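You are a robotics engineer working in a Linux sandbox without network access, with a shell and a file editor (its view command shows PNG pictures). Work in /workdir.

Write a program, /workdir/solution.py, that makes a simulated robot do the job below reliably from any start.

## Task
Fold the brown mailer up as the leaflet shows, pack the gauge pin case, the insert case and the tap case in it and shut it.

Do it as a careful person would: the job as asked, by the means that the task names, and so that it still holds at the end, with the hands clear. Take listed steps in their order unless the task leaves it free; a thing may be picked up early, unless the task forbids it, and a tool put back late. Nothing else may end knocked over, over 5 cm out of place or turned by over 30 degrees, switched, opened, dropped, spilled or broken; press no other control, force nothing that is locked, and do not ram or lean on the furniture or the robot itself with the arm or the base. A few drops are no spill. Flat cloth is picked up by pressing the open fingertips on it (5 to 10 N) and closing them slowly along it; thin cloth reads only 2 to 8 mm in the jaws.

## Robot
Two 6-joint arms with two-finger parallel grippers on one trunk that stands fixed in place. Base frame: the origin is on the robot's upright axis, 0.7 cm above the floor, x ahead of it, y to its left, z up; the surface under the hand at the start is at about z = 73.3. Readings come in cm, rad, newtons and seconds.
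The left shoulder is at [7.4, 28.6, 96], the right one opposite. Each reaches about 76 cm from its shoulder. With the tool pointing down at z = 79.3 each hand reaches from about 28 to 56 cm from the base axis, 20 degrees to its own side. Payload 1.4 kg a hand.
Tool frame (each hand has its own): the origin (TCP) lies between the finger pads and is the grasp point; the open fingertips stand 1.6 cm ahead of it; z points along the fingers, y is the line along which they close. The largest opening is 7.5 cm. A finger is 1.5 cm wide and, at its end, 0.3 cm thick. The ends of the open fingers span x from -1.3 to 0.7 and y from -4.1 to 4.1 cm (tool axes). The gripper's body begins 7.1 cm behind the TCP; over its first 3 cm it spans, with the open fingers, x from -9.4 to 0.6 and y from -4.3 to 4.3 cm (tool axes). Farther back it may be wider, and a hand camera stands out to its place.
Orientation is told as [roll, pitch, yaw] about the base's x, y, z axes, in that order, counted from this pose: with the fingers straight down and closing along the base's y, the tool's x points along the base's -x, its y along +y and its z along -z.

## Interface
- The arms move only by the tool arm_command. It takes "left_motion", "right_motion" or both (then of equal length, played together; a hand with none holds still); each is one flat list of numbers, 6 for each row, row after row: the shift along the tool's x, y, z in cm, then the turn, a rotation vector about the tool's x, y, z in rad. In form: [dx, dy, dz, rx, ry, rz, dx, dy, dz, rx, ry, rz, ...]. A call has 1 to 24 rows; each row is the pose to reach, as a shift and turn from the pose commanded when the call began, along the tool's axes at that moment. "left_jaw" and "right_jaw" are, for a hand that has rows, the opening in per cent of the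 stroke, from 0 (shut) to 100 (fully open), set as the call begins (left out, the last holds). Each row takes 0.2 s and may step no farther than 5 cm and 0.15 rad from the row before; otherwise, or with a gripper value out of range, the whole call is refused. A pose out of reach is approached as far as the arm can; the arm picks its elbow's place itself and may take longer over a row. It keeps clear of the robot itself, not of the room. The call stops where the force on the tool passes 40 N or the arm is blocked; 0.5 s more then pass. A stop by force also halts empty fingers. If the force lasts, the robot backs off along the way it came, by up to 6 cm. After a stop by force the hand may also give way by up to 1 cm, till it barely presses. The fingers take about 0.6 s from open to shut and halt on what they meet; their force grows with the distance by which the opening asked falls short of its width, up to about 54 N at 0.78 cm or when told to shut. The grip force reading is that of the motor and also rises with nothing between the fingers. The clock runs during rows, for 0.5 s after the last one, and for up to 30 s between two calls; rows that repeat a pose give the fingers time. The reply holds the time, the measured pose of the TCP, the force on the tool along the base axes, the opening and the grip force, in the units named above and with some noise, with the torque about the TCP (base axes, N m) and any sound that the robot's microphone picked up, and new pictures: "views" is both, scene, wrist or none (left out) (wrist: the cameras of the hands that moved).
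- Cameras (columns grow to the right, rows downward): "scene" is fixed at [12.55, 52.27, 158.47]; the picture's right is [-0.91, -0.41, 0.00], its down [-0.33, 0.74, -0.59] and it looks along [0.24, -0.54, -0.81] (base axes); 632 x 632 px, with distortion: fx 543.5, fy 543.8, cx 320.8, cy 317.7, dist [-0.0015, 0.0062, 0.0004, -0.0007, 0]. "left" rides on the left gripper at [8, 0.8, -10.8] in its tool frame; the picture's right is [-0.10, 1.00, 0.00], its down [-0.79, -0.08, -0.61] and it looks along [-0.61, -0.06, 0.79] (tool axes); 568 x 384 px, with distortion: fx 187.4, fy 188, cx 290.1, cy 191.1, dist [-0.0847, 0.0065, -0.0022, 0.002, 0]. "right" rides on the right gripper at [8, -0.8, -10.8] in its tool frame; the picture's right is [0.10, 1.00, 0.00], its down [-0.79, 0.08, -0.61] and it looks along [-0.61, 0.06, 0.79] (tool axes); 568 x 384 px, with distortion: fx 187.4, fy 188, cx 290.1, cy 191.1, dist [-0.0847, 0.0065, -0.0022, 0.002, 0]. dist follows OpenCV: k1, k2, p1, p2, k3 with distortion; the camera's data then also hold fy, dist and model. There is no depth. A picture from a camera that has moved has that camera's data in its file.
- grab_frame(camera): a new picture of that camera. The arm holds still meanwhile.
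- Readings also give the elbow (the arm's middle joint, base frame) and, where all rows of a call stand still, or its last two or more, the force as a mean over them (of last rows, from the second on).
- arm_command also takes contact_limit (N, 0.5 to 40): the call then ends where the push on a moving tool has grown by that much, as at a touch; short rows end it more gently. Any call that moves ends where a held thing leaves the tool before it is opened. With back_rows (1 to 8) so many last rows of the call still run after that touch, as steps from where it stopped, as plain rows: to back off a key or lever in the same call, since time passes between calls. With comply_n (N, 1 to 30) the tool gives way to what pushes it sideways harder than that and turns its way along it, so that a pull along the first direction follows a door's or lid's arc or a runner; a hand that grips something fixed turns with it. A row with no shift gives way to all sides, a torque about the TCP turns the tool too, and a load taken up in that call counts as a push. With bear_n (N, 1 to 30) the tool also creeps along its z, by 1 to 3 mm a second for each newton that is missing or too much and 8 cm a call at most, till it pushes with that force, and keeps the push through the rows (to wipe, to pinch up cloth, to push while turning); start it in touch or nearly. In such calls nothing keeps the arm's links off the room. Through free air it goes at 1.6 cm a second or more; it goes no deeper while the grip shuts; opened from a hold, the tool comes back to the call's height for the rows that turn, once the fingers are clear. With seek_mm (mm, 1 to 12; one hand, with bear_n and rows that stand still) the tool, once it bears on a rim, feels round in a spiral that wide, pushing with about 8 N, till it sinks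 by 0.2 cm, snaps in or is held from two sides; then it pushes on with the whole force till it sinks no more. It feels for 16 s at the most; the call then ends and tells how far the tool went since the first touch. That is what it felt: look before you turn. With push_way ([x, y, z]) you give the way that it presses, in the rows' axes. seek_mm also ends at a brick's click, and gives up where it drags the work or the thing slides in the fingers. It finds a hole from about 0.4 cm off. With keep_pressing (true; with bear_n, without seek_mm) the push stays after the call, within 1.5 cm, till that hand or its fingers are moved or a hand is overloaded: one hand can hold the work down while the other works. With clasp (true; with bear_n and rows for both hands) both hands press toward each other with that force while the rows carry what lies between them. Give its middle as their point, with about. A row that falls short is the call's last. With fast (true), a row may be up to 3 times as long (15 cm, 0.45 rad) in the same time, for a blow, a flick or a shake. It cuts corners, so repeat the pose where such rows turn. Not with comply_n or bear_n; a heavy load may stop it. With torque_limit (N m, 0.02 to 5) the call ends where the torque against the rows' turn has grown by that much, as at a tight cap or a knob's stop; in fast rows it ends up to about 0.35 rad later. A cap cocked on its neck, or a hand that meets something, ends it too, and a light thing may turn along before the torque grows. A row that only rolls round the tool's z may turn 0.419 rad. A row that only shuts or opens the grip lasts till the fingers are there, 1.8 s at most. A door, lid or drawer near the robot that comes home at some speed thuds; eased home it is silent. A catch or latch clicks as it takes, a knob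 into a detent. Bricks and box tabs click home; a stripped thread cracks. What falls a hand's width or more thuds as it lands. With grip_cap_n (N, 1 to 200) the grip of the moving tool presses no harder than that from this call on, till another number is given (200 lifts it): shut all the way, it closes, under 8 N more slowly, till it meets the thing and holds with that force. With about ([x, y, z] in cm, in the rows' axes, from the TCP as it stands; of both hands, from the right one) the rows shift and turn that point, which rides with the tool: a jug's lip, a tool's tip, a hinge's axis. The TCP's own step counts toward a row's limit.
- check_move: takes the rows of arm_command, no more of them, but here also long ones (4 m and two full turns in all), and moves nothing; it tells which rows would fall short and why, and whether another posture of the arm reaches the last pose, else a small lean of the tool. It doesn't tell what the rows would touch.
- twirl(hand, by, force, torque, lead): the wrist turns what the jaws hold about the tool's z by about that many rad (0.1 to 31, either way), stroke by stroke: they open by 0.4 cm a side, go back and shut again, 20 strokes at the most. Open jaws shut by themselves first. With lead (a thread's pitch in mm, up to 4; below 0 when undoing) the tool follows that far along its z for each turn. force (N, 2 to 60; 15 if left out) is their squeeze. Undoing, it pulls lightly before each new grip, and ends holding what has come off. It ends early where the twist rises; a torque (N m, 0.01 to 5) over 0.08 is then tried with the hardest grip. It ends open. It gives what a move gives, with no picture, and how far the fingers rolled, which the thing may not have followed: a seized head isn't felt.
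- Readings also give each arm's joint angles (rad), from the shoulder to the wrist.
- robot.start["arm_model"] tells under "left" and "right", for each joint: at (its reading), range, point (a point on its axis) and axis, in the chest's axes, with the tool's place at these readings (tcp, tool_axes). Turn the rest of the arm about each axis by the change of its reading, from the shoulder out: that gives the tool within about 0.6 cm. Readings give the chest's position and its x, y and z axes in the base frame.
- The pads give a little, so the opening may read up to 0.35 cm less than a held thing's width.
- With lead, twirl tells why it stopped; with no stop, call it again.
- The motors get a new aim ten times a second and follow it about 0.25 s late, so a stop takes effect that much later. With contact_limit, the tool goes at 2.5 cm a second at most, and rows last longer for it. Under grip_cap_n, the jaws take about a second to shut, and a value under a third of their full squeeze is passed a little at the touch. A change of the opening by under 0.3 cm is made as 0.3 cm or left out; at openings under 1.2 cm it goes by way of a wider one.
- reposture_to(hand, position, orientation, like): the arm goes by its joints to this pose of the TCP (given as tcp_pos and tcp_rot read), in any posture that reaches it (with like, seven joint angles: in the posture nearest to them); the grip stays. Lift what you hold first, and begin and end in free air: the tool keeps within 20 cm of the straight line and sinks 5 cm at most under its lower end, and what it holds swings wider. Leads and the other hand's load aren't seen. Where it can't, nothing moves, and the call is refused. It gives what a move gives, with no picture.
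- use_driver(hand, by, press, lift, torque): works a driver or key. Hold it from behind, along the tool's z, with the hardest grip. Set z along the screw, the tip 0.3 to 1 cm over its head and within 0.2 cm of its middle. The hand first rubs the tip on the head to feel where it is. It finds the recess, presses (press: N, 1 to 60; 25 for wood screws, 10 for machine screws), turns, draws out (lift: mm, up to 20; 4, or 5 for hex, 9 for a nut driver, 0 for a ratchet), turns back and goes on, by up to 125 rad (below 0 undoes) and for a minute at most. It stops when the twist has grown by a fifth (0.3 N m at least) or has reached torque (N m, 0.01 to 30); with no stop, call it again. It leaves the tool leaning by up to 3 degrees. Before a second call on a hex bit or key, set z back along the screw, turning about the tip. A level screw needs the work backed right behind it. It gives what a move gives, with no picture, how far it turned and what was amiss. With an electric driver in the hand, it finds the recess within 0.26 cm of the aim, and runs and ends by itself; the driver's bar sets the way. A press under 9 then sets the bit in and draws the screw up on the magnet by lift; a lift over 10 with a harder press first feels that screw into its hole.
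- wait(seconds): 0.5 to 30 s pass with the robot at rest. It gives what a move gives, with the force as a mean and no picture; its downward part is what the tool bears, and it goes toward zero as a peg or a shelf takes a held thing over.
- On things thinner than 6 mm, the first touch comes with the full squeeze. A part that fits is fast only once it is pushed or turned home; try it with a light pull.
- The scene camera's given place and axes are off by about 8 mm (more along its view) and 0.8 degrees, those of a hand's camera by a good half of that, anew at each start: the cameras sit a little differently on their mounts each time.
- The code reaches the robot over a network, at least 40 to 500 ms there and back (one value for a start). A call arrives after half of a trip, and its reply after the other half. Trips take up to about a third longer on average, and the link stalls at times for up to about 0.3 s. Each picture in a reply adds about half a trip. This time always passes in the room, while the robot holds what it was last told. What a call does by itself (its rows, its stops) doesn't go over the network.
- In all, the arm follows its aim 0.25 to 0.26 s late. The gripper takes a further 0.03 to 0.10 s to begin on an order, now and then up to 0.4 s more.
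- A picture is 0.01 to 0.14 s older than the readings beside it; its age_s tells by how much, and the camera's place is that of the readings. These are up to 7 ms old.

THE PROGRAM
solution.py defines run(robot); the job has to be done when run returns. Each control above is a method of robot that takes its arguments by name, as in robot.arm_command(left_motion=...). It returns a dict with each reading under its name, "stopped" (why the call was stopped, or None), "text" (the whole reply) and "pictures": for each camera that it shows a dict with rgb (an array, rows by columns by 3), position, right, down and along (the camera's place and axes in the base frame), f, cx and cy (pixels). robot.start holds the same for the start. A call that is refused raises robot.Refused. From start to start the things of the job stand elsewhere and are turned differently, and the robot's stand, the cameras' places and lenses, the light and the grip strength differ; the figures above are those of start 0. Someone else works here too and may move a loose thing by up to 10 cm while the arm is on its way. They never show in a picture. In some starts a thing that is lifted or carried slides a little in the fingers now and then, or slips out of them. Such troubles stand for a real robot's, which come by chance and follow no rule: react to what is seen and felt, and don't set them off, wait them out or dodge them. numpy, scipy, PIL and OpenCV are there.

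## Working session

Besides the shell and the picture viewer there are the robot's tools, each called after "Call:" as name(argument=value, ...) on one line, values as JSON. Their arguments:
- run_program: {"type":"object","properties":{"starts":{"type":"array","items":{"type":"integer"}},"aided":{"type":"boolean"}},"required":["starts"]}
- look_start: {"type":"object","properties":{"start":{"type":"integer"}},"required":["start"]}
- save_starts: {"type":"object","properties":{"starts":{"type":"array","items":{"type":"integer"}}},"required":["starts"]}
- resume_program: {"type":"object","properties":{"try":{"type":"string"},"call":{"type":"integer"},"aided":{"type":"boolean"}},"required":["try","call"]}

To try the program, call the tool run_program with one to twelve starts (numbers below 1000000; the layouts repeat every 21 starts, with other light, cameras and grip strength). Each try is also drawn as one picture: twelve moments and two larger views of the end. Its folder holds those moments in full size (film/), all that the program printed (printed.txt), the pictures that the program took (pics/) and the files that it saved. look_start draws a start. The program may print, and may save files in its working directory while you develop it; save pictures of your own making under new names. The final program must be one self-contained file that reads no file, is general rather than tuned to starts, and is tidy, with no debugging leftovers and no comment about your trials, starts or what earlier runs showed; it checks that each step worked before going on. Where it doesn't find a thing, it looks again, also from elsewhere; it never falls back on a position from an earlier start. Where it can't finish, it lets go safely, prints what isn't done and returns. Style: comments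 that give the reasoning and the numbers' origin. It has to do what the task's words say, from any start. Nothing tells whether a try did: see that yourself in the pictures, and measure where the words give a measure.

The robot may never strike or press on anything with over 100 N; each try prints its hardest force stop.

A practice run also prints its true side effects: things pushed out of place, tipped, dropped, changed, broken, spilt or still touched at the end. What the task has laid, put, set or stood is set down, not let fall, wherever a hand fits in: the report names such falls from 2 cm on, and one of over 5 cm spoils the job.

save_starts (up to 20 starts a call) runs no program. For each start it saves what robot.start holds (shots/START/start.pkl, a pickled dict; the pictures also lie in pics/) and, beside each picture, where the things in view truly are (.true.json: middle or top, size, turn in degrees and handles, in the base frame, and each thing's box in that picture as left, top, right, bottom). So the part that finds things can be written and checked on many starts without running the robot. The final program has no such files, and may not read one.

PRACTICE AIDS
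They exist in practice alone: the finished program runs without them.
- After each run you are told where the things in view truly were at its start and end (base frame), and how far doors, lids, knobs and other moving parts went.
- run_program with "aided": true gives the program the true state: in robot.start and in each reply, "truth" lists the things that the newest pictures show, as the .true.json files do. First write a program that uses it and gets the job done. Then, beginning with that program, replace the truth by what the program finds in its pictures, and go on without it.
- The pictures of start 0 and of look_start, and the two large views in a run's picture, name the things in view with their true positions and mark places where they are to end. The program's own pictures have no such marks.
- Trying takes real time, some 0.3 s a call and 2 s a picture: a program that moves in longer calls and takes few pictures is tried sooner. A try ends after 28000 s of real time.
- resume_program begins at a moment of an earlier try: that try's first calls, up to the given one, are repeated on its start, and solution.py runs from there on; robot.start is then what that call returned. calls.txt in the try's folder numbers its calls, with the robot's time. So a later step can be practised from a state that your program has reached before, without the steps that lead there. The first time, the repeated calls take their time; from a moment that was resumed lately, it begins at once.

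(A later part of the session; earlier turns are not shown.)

```bash
cd /workdir; cat src/c_motion.py
```

```text
# ------------------------------------------------------------------ moving

# The joints are springs with friction. Each stops short of its aim by LAG (rad) and gives way
# by 1 rad for STIFFNESS (N cm), so aims are set ahead by the lag and by the load to be borne.
LAG = vec(5.5, 20, 14, 14, 13.5, 13) / 1000
STIFFNESS = vec(8000, 8000, 8000, 1200, 1000, 1000)
FINGERS_DOWN = np.diag([-1.0, 1.0, -1.0])
CHEST_LOW, CHEST_HIGH = vec(-10, -42, 84), vec(16, 42, 89.5)
ARM_GAP = 2.0   # the robot refuses to bring its arms much nearer to each other than this


def between(a, b, share):
    return Pose(a.p + (b.p - a.p) * share, a.R @ turn(turn_of(a.R.T @ b.R) * share),
                a.push + (b.push - a.push) * share, a.twist + (b.twist - a.twist) * share)


def apart(a, b):
    return norm(a.p - b.p), norm(turn_of(a.R.T @ b.R))


def shifted(pose, by):
    return Pose(pose.p + by, pose.R)


def gap_between(spheres, others):
    centres = spheres[..., :3]
    square = dot(centres, centres)[..., None] - 2 * centres @ others[:, :3].T + dot(others[:, :3], others[:, :3])
    return ((np.sqrt(abs(square)) - others[:, 3]).min(-1, initial=99) - spheres[..., 3]).min(-1)


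def card_gap(spheres, mailer):
    return (mailer.distance(spheres[..., :3]).min(-1) - spheres[..., 3]).min(-1)


def chest_gap(spheres):
    return (norm(spheres[..., :3] - np.clip(spheres[..., :3], CHEST_LOW, CHEST_HIGH)) - spheres[..., 3]).min(-1)


class Arm:
    """What one arm reads, where it is wanted, and what it has been told for that."""

    def __init__(self, side, reply):
        self.side = side
        self.read(reply)
        self.told = self.goal = self.reading
        self.loaded = self.q.copy()
        self.heading = np.zeros(6)
        self.lead = np.array([-LAG, LAG])
        self.load = np.zeros((0, 4))   # beads of a case in the jaws, in the tip's axes
        self.case = None               # its name, and the slant of the grip
        self.anchor = None             # where the hand took hold of the mailer

    def read(self, reply):
        R = Rotation.from_euler("xyz", reply[self.side + "_tcp_rot"]).as_matrix() @ FINGERS_DOWN
        self.reading = Pose(reply[self.side + "_tcp_pos"] + TIP * R[:, 2], R)
        self.q = np.delete(reply[self.side + "_joint angles"], 2)   # the third entry is no real joint
        self.opening = reply[self.side + "_gripper_width"]
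        self.force = np.array(reply[self.side + "_wrist_force"])

    def ahead(self):
        return self.lead.mean(0) + self.heading * (self.lead[1] - self.lead[0]) / 2

    def aim_for(self, goal, offset):
        """The pose to command next so that the hand truly comes to the goal."""
        q, room = joints_for(self.side, goal.p, goal.R)
        if room < -0.03:
            raise Trouble(f"the {self.side} hand cannot reach {goal.p.round()}")
        loaded = q - offset + jacobian(self.side, q).T @ np.r_[goal.push, goal.twist] / STIFFNESS
        self.heading = np.clip(self.heading + (loaded - self.loaded) / 0.003, -1, 1)
        self.loaded, self.goal = loaded, goal
        return Pose(*chain(self.side, np.clip(loaded + self.ahead(), Q_LOW + 0.01, Q_HIGH - 0.01))[:2])

    def learn(self, in_the_open):
        """Corrects the lead by what is still missing after a move. A miss too large for friction means
        a touch; in the open it means that the robot, after a stop, counts from a pose of its own."""
        miss = self.loaded - self.q
        if abs(miss).max() < 0.03:
            self.lead += 0.8 * miss * [self.heading < -0.9, self.heading > 0.9]
            middle = np.clip(self.lead.mean(0), -0.025, 0.025)
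            half = np.clip((self.lead[1] - self.lead[0]) / 2, 0.5 * LAG, 1.8 * LAG)
            self.lead = np.array([middle - half, middle + half])
        elif in_the_open:
            self.lead = np.array([-LAG, LAG])
            self.told = Pose(*chain(self.side, self.q + self.ahead())[:2])


class Cell:
    """The robot together with what is known of its surroundings."""

    def __init__(self, robot):
        self.robot = robot
        self.arms = {side: Arm(side, robot.start) for side in SIDE}
        self.tracker = Tracker(robot.start, {side: arm.reading for side, arm in self.arms.items()})
        self.bench = self.tracker.bench
        self.obstacles = {"leaflet": np.zeros((0, 4))}
        self.cases, self.inside = {}, {}
        self.free = np.ones(PLAN.shape[:2], bool)   # where on the bench things may lie
        self.match = 0.0                            # how much of the mailer's outline the last look found
        self.clicks = 0
        self.take(robot.start)

    @property
    def mailer(self):
        return self.tracker.mailer

    def take(self, reply):
        self.reply = reply
        self.clicks += "click" in reply["text"]
        for side, arm in self.arms.items():
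            arm.read(reply)

    def joints(self, side):
        return self.arms[side].q + self.tracker.offset(side)

    def pose(self, side):
        """Where the hand truly is, as far as is known."""
        return Pose(*chain(side, self.joints(side))[:2])

    def beads(self, side):
        return arm_beads(side, self.joints(side), self.arms[side].opening)

    def views(self, *cameras):
        for side, arm in self.arms.items():
            self.tracker.moved_to(side, arm.q)
        spheres = np.vstack([self.beads(side) for side in SIDE])
        return [self.tracker.view(name, self.robot.grab_frame(camera=name)["pictures"][name], spheres)
                for name in cameras or ("left", "right", "scene")]

    def move(self, paths, speed=5.0, jaws=None, **options):
        """Takes hands along straight lines through their lists of poses, in step, at so many
        cm/s (a radian counts as 14 cm). jaws gives openings in cm. False if the robot stopped."""
        jaws = jaws or {}
        legs = max(len(path) for path in paths.values())
        aims = {side: [self.arms[side].told] for side in paths}
        for leg in range(legs):
            ends = {side: (self.arms[side].goal, path[min(leg, len(path) - 1)]) for side, path in paths.items()}
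            length = max(max(apart(a, b)[0] + 0.3 * norm(a.push - b.push), 14 * apart(a, b)[1])
                         for a, b in ends.values())
            count = int(length / (0.2 * speed)) + 1
            for share in np.arange(1, count + 1) / count:
                steps = {side: (aims[side][-1], self.arms[side].aim_for(between(a, b, share), self.tracker.offset(side)))
                         for side, (a, b) in ends.items()}
                # A row may step 5 cm and 0.15 rad at most.
                parts = int(max(max(apart(a, b)[0] / 4.5, apart(a, b)[1] / 0.135) for a, b in steps.values())) + 1
                for side, (a, b) in steps.items():
                    aims[side] += [between(a, b, k / parts) for k in range(1, parts + 1)]
        aims = {side: rows[1:] for side, rows in aims.items()}
        while any(aims.values()):
            # Rotation vectors get ambiguous near half a turn, so a call turns by 2 rad at most.
            count = min([24] + [k for side, rows in aims.items() for k, row in enumerate(rows[:24])
                                if apart(self.arms[side].told, row)[1] > 2])
            if not self.send({side: rows[:count] for side, rows in aims.items()}, jaws, options):
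                return False
            aims, jaws = {side: rows[count:] for side, rows in aims.items()}, {}
        return True

    def send(self, aims, jaws, options):
        call = {side + "_jaw": float(np.clip(100 * opening / STROKE, 0, 100)) for side, opening in jaws.items()}
        for side, rows in aims.items():
            p, R = self.arms[side].told[:2]
            call[side + "_motion"] = [float(v) for row in rows for v in np.r_[
                (row.p - TIP * row.R[:, 2] - p + TIP * R[:, 2]) @ R, turn_of(R.T @ row.R)]]
        try:
            self.take(self.robot.arm_command(**call, **options))
        except self.robot.Refused as refusal:
            raise Trouble(f"a move was refused: {refusal}") from refusal
        cut_short = bool(self.reply["stopped"]) or "out of reach" in self.reply["text"]
        for side, rows in aims.items():
            arm = self.arms[side]
            arm.told = rows[-1]
            if self.reply["stopped"] or f"{side} hand out of reach" in self.reply["text"]:
                arm.told, arm.goal, arm.loaded = arm.reading, self.pose(side), arm.q
        return not cut_short

    def grip(self, side, opening, **options):
        """Sets the jaws and gives them a second."""
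        self.move({side: [self.arms[side].goal] * 4}, jaws={side: opening}, **options)
        return self.arms[side].opening

    def wait(self, seconds):
        self.take(self.robot.wait(seconds=seconds))

    def settle(self, *sides, within=0.12):
        """Works off what friction has left of a move through free air."""
        for attempt in range(4):
            off = [side for side in sides if apart(self.pose(side), self.arms[side].goal)[0] > within]
            for side in off:
                arm = self.arms[side]
                arm.learn(self.clearance(side, self.joints(side), arm.opening) > 2)
                wanted = joints_for(side, *arm.goal[:2])[0] - self.tracker.offset(side)
                arm.heading = np.where(abs(wanted - arm.q) > 0.002, np.sign(wanted - arm.q), arm.heading)
                arm.loaded = wanted
            if not off:
                return
            self.move({side: [self.arms[side].goal] * 2 for side in off})

    def clearance(self, side, q, opening):
        """The least gap between an arm at the postures q and all else."""
        spheres = arm_beads(side, q, opening, self.arms[side].load)
        others = np.vstack([self.beads(OTHER[side]) + [0, 0, 0, ARM_GAP - 1.5], *self.obstacles.values()])
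        return np.min([chest_gap(spheres), gap_between(spheres, others), self.work_gap(spheres, self.mailer)], 0)

    def bench_gap(self, spheres):
        return (spheres[..., 2] - spheres[..., 3]).min(-1) - self.bench.z

    def work_gap(self, spheres, mailer):
        return np.minimum(self.bench_gap(spheres), card_gap(spheres, mailer))

    def route(self, side, start, end, opening, berth=2.5):
        """Postures from start to end that keep a berth from everything, except next to the two ends."""
        tight = self.clearance(side, np.array([start, end]), opening)

        def line(a, b, step=0.035):
            return np.linspace(a, b, int(norm((a - b) * [1, 1, 1, 0.6, 0.5, 0.3]) / step) + 2)

        def free(a, b):
            for q in (line(a, b, 0.15), line(a, b)):
                need = np.minimum(tight[0] + 2 * berth * norm(q - start), tight[1] + 2 * berth * norm(q - end)) - 0.4
                if (self.clearance(side, q, opening) < np.minimum(need, berth)).any():
                    return False
            return True

        # Two trees of free straight lines grow from the ends till one line joins them. A branch
        # either swings the joints or just shifts the hand, which is the way out of a narrow spot.
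        rng = np.random.default_rng(0)
        trees, way = ([[start]], [[end]]), [start, end] if free(start, end) else None
        for attempt in range(500):
            if way:
                break
            own, other = trees[attempt % 2], trees[1 - attempt % 2]
            branch = own[rng.integers(len(own))]
            toward = (PARKED, (start + end) / 2)[rng.integers(2)]
            q = branch[-1] + (toward - branch[-1]) * rng.random() + rng.normal(0, rng.uniform(0.05, 0.45), 6)
            if rng.random() < 0.4:
                p, R = chain(side, branch[-1])[:2]
                q = joints_for(side, p + rng.normal(0, 3, 3), R)[0]
            q = np.clip(q, Q_LOW + 0.08, Q_HIGH - 0.08)
            if free(branch[-1], q):
                own.append(branch + [q])
                partner = min(other, key=lambda known: norm(known[-1] - q))
                if free(q, partner[-1]):
                    way = (own[-1] + partner[::-1])[::1 - 2 * (attempt % 2)]
        if not way and berth > 1:
            return self.route(side, start, end, opening, berth - 0.8)
        if not way:
            raise Trouble(f"no free way for the {side} hand")
        k = 1
        while k < len(way) - 1:
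            if free(way[k - 1], way[k + 1]):
                del way[k]
            else:
                k += 1
        return np.concatenate([line(a, b, 0.06)[1:] for a, b in zip(way, way[1:])])

    def doorstep(self, side, pose, opening):
        """A pose with more room round it than a tight one has, a straight step away."""
        ways = unit([-pose.R[:, 2], *(way for way in itertools.product((-1, 0, 1), (-1, 0, 1), (0, 1)) if any(way))])
        q, room = joints_for(side, pose.p + ways[:, None] * np.linspace(0, 3.5, 6)[:, None], pose.R)
        gaps = np.where(room > 0, self.clearance(side, q, opening), -9)
        best = np.argmax(gaps.mean(1) + 3 * gaps[:, 1:].min(1))
        return shifted(pose, 3.5 * ways[best]) if gaps[best, 0] < min(3, gaps[best, -1] - 0.5) else pose

    def travel(self, side, goal, opening=None):
        """Takes a hand through free air to a pose, around whatever is in the way."""
        arm, here = self.arms[side], self.pose(side)
        q, room = joints_for(side, goal.p, goal.R)
        if room < 0:
            raise Trouble(f"the {side} hand cannot reach {goal.p.round()}")
        width = max(arm.opening, opening or 0)
        first, last = self.doorstep(side, here, arm.opening), self.doorstep(side, goal, width)
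        start, end = (np.clip(joints_for(side, pose.p, pose.R)[0], Q_LOW, Q_HIGH) for pose in (first, last))
        way = chain(side, self.route(side, start, end, width))
        self.tracker.moved_to(side, q - self.tracker.offset(side))
        legs = [([first], 8, {})] * (first is not here)
        legs += [([Pose(p, R) for p, R in zip(way.p, way.R)], 22, {} if opening is None else {side: opening})]
        for path, speed, jaws in legs + [([goal], 8, {})] * (last is not goal):
            if not self.move({side: path}, speed, jaws):
                raise Trouble(f"the {side} hand was stopped on its way")
        self.settle(side, within=0.8)


# A posture high up on the arm's own side, from which its camera overlooks the middle of the bench.
PARKED = joints_for("left", vec(37, 17, 97), axes((0.3, -0.45, -1), (-0.6, 1, 0)))[0]
```

```bash
cd /workdir; cp -r src bak/src050; cat dev/env.py dev/dryall.sh dev/s.sh dev/r.sh dev/x1.py; cat dev/dry.py | head -70
```

```text
import pickle,glob,sys,time,os
from PIL import Image
for f in sorted(glob.glob('/workdir/src/[a-y]_*.py')): exec(compile(open(f).read(),f,'exec'))
np.set_printoptions(precision=2,suppress=True,linewidth=200)
def rq(d,h): return np.delete(d[h+'_joint angles'],2)
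def rpose(d,h):
    R=Rotation.from_euler('xyz',d[h+'_tcp_rot']).as_matrix()@np.diag([-1.,1,-1]); return Pose(d[h+'_tcp_pos']+TIP*R[:,2],R)
def mkviews(t,d):
    for h in SIDE: t.moved_to(h,rq(d,h))
    sp=np.vstack([arm_beads(h,rq(d,h)+t.offset(h),d[h+'_gripper_width']) for h in SIDE])
    return [t.view(n,p,sp) for n,p in d.get('pictures',{}).items()]
def overlay(m,v,mask=True):
    im=(255*(v.rgb/255)**.8).astype('uint8')
    if mask: im[::GRID,::GRID][v.clear<.5]=(0,160,255)
    e=visible_edges(m,v)
    for u,s in zip(e.uv,e.silhouette): cv2.circle(im,tuple(np.round(u).astype(int)),1,(255,0,0) if s else (0,0,255),-1)
    return im
def sheet(ims,cols,f='/workdir/tmp/a.png'):
    w=max(i.shape[1] for i in ims); rows=[ims[k:k+cols] for k in range(0,len(ims),cols)]
    W=Image.new('RGB',(w*cols,sum(max(i.shape[0] for i in r) for r in rows))); y=0
    for r in rows:
        for k,i in enumerate(r): W.paste(Image.fromarray(i),(k*w,y))
        y+=max(i.shape[0] for i in r)
    W.save(f)
# dry-runs the given layouts, two at a time
cd /workdir/dev; for i in "$@"; do echo $i; done | xargs -P2 -I{} sh -c 'OMP_NUM_THREADS=1 OPENBLAS_NUM_THREADS=1 timeout 120 python3 dry.py {} > ../tmp/err{}.txt 2>&1'
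for i in "$@"; do echo "$i: drags $(grep -c '^  drag' ../tmp/d$i/out.txt) carries $(grep -c '^  carry' ../tmp/d$i/out.txt) picks $(grep -c '^  pick' ../tmp/d$i/out.txt) $(grep edge ../tmp/d$i/out.txt) $(tail -2 ../tmp/d$i/out.txt | tr '\n' ' ')"; grep -B1 TROUBLE ../tmp/d$i/out.txt | grep -v '^--' | paste - - | uniq -c | cut -c1-220; cat ../tmp/err$i.txt | tail -3; done
# s.sh run : one line per mark / trouble
for d in ../runs/$(printf %03d $1)_start${2:-*}; do echo "#### $d"; awk '/^== MARK/{w=$4;for(i=5;i<=NF-4;i++)w=w" "$i; gsub(/fold the |lock the |the | case| pin/,"",w); printf "%s:%s | ",$3,w; next} /^  (drag|carry|fetch)/{printf "%s ",$1;next} /^  !!/{printf "\n%s\n",substr($0,1,150);next} /^TROUBLE/{sub(/TROUBLE [0-9]+ ..carry_out., /,"");gsub(/\x27/,"");print " <" $0;next} /^[A-Za-z]/{printf "\n   %s",substr($0,1,150)} /^  File/{print}' $d/out.txt | grep -v '^$' | uniq -c | sed 's/^ *1 //'; done
# r.sh run_start from to : log lines between two marks
d=$(echo $1 | awk -F_ '{printf "../runs/%03d_start%s",$1,$2}')
awk -v a=$2 -v b=$3 'BEGIN{on=(a==0)} /^== MARK/{ if($3>=b){print;exit}; if($3>=a)on=1} on' $d/out.txt | sed -E "s/Grasp\(panel='front wall', /G(/; s/'//g; s/ +/ /g; s/\. / /g; s/\.\]/]/g; s/\[ /[/g" | cut -c1-${4:-200}
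def main(c):
    for n in (1,0):
        way=Way('left',partial(pry_keys,lean=0,along=5,camera=1)); side='left'
        keys=approach(c,way)
        follow(c,side,keys[1:3]); hand(c,side,'press')
        c.grip(side,0,grip_cap_n=16); hand(c,side,f'sq {c.reply[side+"_grasp_force"]}'); snap(c,'','left')
        P=[k.pose for k in keys[3:]]
        for part in ([P[0:2],[between(P[1],P[2],.6)],[between(P[2],P[3],.3)],[P[3]]] if n else [P[:4]]):
            c.move({side:part},6); hand(c,side,f'{c.reply[side+"_grasp_force"]}'); snap(c,'','left')
        c.move({side:[shifted(P[2],0)]},8,{side:STROKE}); withdraw(c,side,3); look(c,anywhere('front wall',0,60),shift=2); tell(c)
# kinematic dry run of solution.py with pictures rendered from the model: dry.py start
import runpy,sys,os,pickle,numpy as np
from common import load
d,T=load(int(sys.argv[1])); os.makedirs('/workdir/tmp/d'+sys.argv[1],exist_ok=True); os.chdir('/workdir/tmp/d'+sys.argv[1]); g={'__name__':'sol'}; exec(compile(open('/workdir/solution.py').read(),'solution.py','exec'),g); globals().update({k:v for k,v in g.items() if k!='print'})
class Dry:
    Refused=RuntimeError
    def __init__(s):
        s.start=s.d=d; m=T['brown mailer']; s.m=Mailer(vec(*m['centre']),turn(np.radians(m['yaw'])*UP)); s.c=Cell(s)
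        if 'STATE' in g:
            restore(s.c,base64.b64decode(STATE)); s.m=s.c.mailer
        s.P={h:a.told for h,a in s.c.arms.items()}; s.start=s.arm_command()
    def arm_command(s,**k):
        e=s.d=dict(s.d,stopped=None,text=''); e['time_s']+=.5+.2*max([0]+[len(k.get(h+'_motion',[]))//6 for h in SIDE])
        if k: e['pictures']={}
        for h in SIDE:
            p,R=s.P[h][:2]
            if h+'_motion' in k:
                m=np.array(k[h+'_motion'][-6:]); Q=R@turn(m[3:]); p,R=p-TIP*R[:,2]+R@m[:3]+TIP*Q[:,2],Q; s.P[h]=Pose(p,R)
            q=joints_for(h,p,R)[0]; q=np.clip(np.delete(e[h+'_joint angles'],2),q-LAG,q+LAG); p,R=chain(h,q)[:2]
            e[h+'_joint angles']=np.insert(q,2,0); e[h+'_tcp_pos']=p-TIP*R[:,2]; e[h+'_tcp_rot']=Rotation.from_matrix(R@FINGERS_DOWN).as_euler('xyz')
            if h+'_jaw' in k: e[h+'_gripper_width']=max(2.5 if k.get('grip_cap_n')==CASE_GRIP else .26,k[h+'_jaw']*.075)
        return e
    def wait(s,**k): return s.d
    def grab_frame(s,camera):
        if hasattr(g['CELL'],'stage'): s.m=g['CELL'].mailer; s.c.tracker=g['CELL'].tracker
        v=View(camera,d['pictures'][camera]); v.q=np.delete(s.d.get(camera+'_joint angles',np.zeros(7)),2); s.c.tracker.aim(v)
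        uv=np.stack(np.meshgrid(np.arange(.5,v.light.shape[1],2),np.arange(.5,v.light.shape[0],2)),-1)
        hit=np.isfinite(card_hits(s.m,v.p,v.rays(uv).reshape(-1,3))[0]).reshape(uv.shape[:2]); im=cv2.resize(np.uint8(np.where(hit[...,None],[180,155,120],[165,165,165])),None,fx=2,fy=2)
        if camera in SIDE:
            a=chain(camera,v.q+s.c.tracker.offset(camera))
            for sg in (1,-1): cv2.fillConvexPoly(im,cv2.convexHull(np.int32(16*v.project(a.p+((vec((0.55,0.03,0),(0.55,0.2,0),(0.6,0.65,-2.4),(-2.8,0,-2.4),(-0.7,0,-0.15))+[0,s.d[camera+'_gripper_width']/2,0])*[1,sg,1])@a.R.T))),(30,30,30),cv2.LINE_AA,4)
        return dict(pictures={camera:{**d['pictures'][camera],'rgb':im}},text='',stopped=None)
def real(t):
    v=t.view('scene',d['pictures']['scene'],np.vstack([arm_beads(h,np.delete(d[h+'_joint angles'],2),7.5)+[0,0,0,2] for h in SIDE])); return v
def rw(t,h):
    k=t.posture[h]; t.posture[h]=np.delete(d[h+'_joint angles'],2); v=t.view(h,d['pictures'][h],np.vstack([arm_beads(h,np.delete(d[h+'_joint angles'],2),7.5) for h in SIDE])); t.posture[h]=k; return v
_e,_l=g['find_bench_edge'],g['find_leaflet']
g['find_bench_edge']=lambda t,V:_e(t,[real(t)]+[rw(t,h) for h in SIDE]); g['find_leaflet']=lambda c,v:_l(c,real(c.tracker))
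def fc(c,V,n):
    if n not in c.cases: c.cases[n]=Case(vec(*T[n]['centre'][:2],c.bench.z),np.radians(T[n]['yaw'])) if n in T else Case(vec(45,45 if 'ins' in n else -45,c.bench.z),0)
    note_case(c,n,c.cases[n]); return True
g['find_case']=fc
_ld=g['lay_down']
def ld(c,side,name,keys):
    k=[key for key in keys if key.opening == keys[0].opening][-1]; y=k.pose.R[:,1]
    c.cases[name]=Case(vec(*k.pose.p[:2],c.bench.z+.3*in_box(c.mailer,k.pose.p)),np.arctan2(y[1],y[0])+np.pi/2); _ld(c,side,name,keys)
g['lay_down']=ld
_fo=g['follow']
def fo(c,side,keys,*a,**k):
    _fo(c,side,keys,*a,**k)
    if sys._getframe(1).f_code.co_name=='fetch':
        n=sys._getframe(1).f_locals['name']; c.cases[n]=Case(vec(*keys[-1].pose.p[:2],c.bench.z),c.cases[n].yaw)
g['follow']=fo
g['Tracker'].choose=lambda *a:None
_sv=g['survey']
def sv(c):
    _sv(c)
    if 'slow' in sys.argv: return
    def lk(c,*a,**k):
        for name, case in list(c.inside.items()): note_case(c, name, Case(c.mailer.point(case.p), case.yaw + c.mailer.place[2]))
        return []
    g['look']=lk; g['snap']=lambda *a:None; g['Tracker'].likeliest=lambda t,v,S,*a:S[len(S)//2]; g['seat_in_jaws']=lambda *a:np.zeros(2); g['Cell'].views=lambda *a:[]
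g['survey']=sv
run(Dry())
```

```bash
cd /workdir/dev; for s in 0 5 7 11; do echo "# $s"; awk '/MARK.*survey/{on=1} /back/{on=0} on' ../runs/049_start$s/out.txt | grep -v 'drag\|MARK' | sed -E "s/ +/ /g; s/\. / /g; s/\.\]/]/g; s/\[ /[/g" | grep 'pry\|top\|FW\|!!\|fold' | sed -E 's/>> ([0-9]+) ([a-z0-9.]+) .*(FW=[^ ]+).*/>> \1 \2 \3/' | cut -c1-130; done
```

```text
# 0
 pry left {'lean': 12, 'along': 5, 'camera': -1}
 36 l top at [4.7 -6.5 2.2] err [-0.3 -0.5 -1 ] [2 0 -1] F [-2 -2 22] T [32 -2 6] w 5.37
 >> 38 top FW=0/62
 >> 43 0.85 FW=30/33
 fold right {'slant': 60, 'along': 5, 'camera': -1}
 86 r top at [5.3 -1.8 1.7] err [0.3 0.6 0.2] [2 -1 -0] F [0 -1 10] T [16 38 -15] w 0.27
 >> 88 top FW=32/152
 >> 95 0.86 FW=89/89
 >> 116 carried FW=88/87
# 5
 pry right {'lean': 12, 'along': 5, 'camera': 1}
 74 r top at [4.8 -6.4 2.3] err [-0.2 -0.4 -0.9] [2 0 0] F [3 -4 23] T [35 5 -9] w 5.38
 >> 76 top FW=0/63
 >> 81 0.87 FW=30/33
 fold right {'slant': 60, 'along': 5, 'camera': 1}
 100 r top at [4.5 -2 1.2] err [-0.5 0.3 -0.3] [2 1 -1] F [2 -1 10] T [15 -6 2] w 0.25
 >> 102 top FW=31/152
 >> 109 0.86 FW=87/87
# 7
 pry left {'lean': 12, 'along': 5, 'camera': 1}
 49 l top at [5.6 -5.9 2 ] err [0.6 0.1 -1.2] [1 -2 1] F [1 -3 17] T [5 -6 -7] w 3.67
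 >> 51 top FW=-0/19
 >> 56 0.95 FW=19/18
 pry left {'lean': 12, 'along': 5, 'camera': 1}
 66 l top at [5.6 -6.3 2.6] err [0.6 -0.2 -0.6] [0 -1 1] F [2 -4 20] T [18 11 9] w 5.07
 >> 68 top FW=18/84
 >> 73 0.95 FW=48/48
 fold left {'slant': 60, 'along': -5, 'camera': 1}
 90 l top at [-5.4 -2.1 1.7] err [-0.4 0.3 0.2] [1 1 0] F [-1 -3 10] T [26 -32 14] w 0.26
 >> 92 top FW=48/152
 >> 99 0.94 FW=88/88
# 11
 pry left {'lean': 0, 'along': 5, 'camera': 1}
 33 l top at [5.3 -4.8 0.3] err [0.3 1.3 -2.8] [5 0 1] F [-0 1 17] T [-12 -8 3] w 0.81
 >> 35 top FW=-0/9
 >> 40 0.90 FW=9/9
 pry left {'lean': 0, 'along': 5, 'camera': 1}
 54 l top at [4.9 -5.3 0.7] err [-0.1 0.8 -2.4] [4 1 1] F [0 -3 18] T [-1 -3 -3] w 1.65
 >> 56 top FW=9/10
 >> 61 0.91 FW=10/10
 pry left {'lean': 0, 'along': 5, 'camera': 1}
 !! 72 stopped in row 9 (left hand): the force on the tool passed its limit at 40 N (the readings are from after the stop); the co
fold the front wall: the left hand was stopped
TROUBLE 13 ['carry_out', 'raise_front_wall', 'pry', 'follow']
 >> 80 recovered FW=9/10
 pry left {'lean': 0, 'along': 5, 'camera': 1}
 93 l top at [5.1 -6 2.2] err [0.1 0.1 -0.9] [2 -1 0] F [1 -4 22] T [28 2 5] w 5.29
 >> 95 top FW=9/74
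 >> 100 0.89 FW=37/40
 fold left {'slant': 60, 'along': 5, 'camera': 1}
 117 l top at [5.1 -2.1 1.4] err [0.1 0.2 -0.1] [0 0 -1] F [2 -1 10] T [4 -16 3] w 0.25
 >> 119 top FW=37/154
 >> 126 0.90 FW=89/88
 >> 145 carried FW=89/88
```

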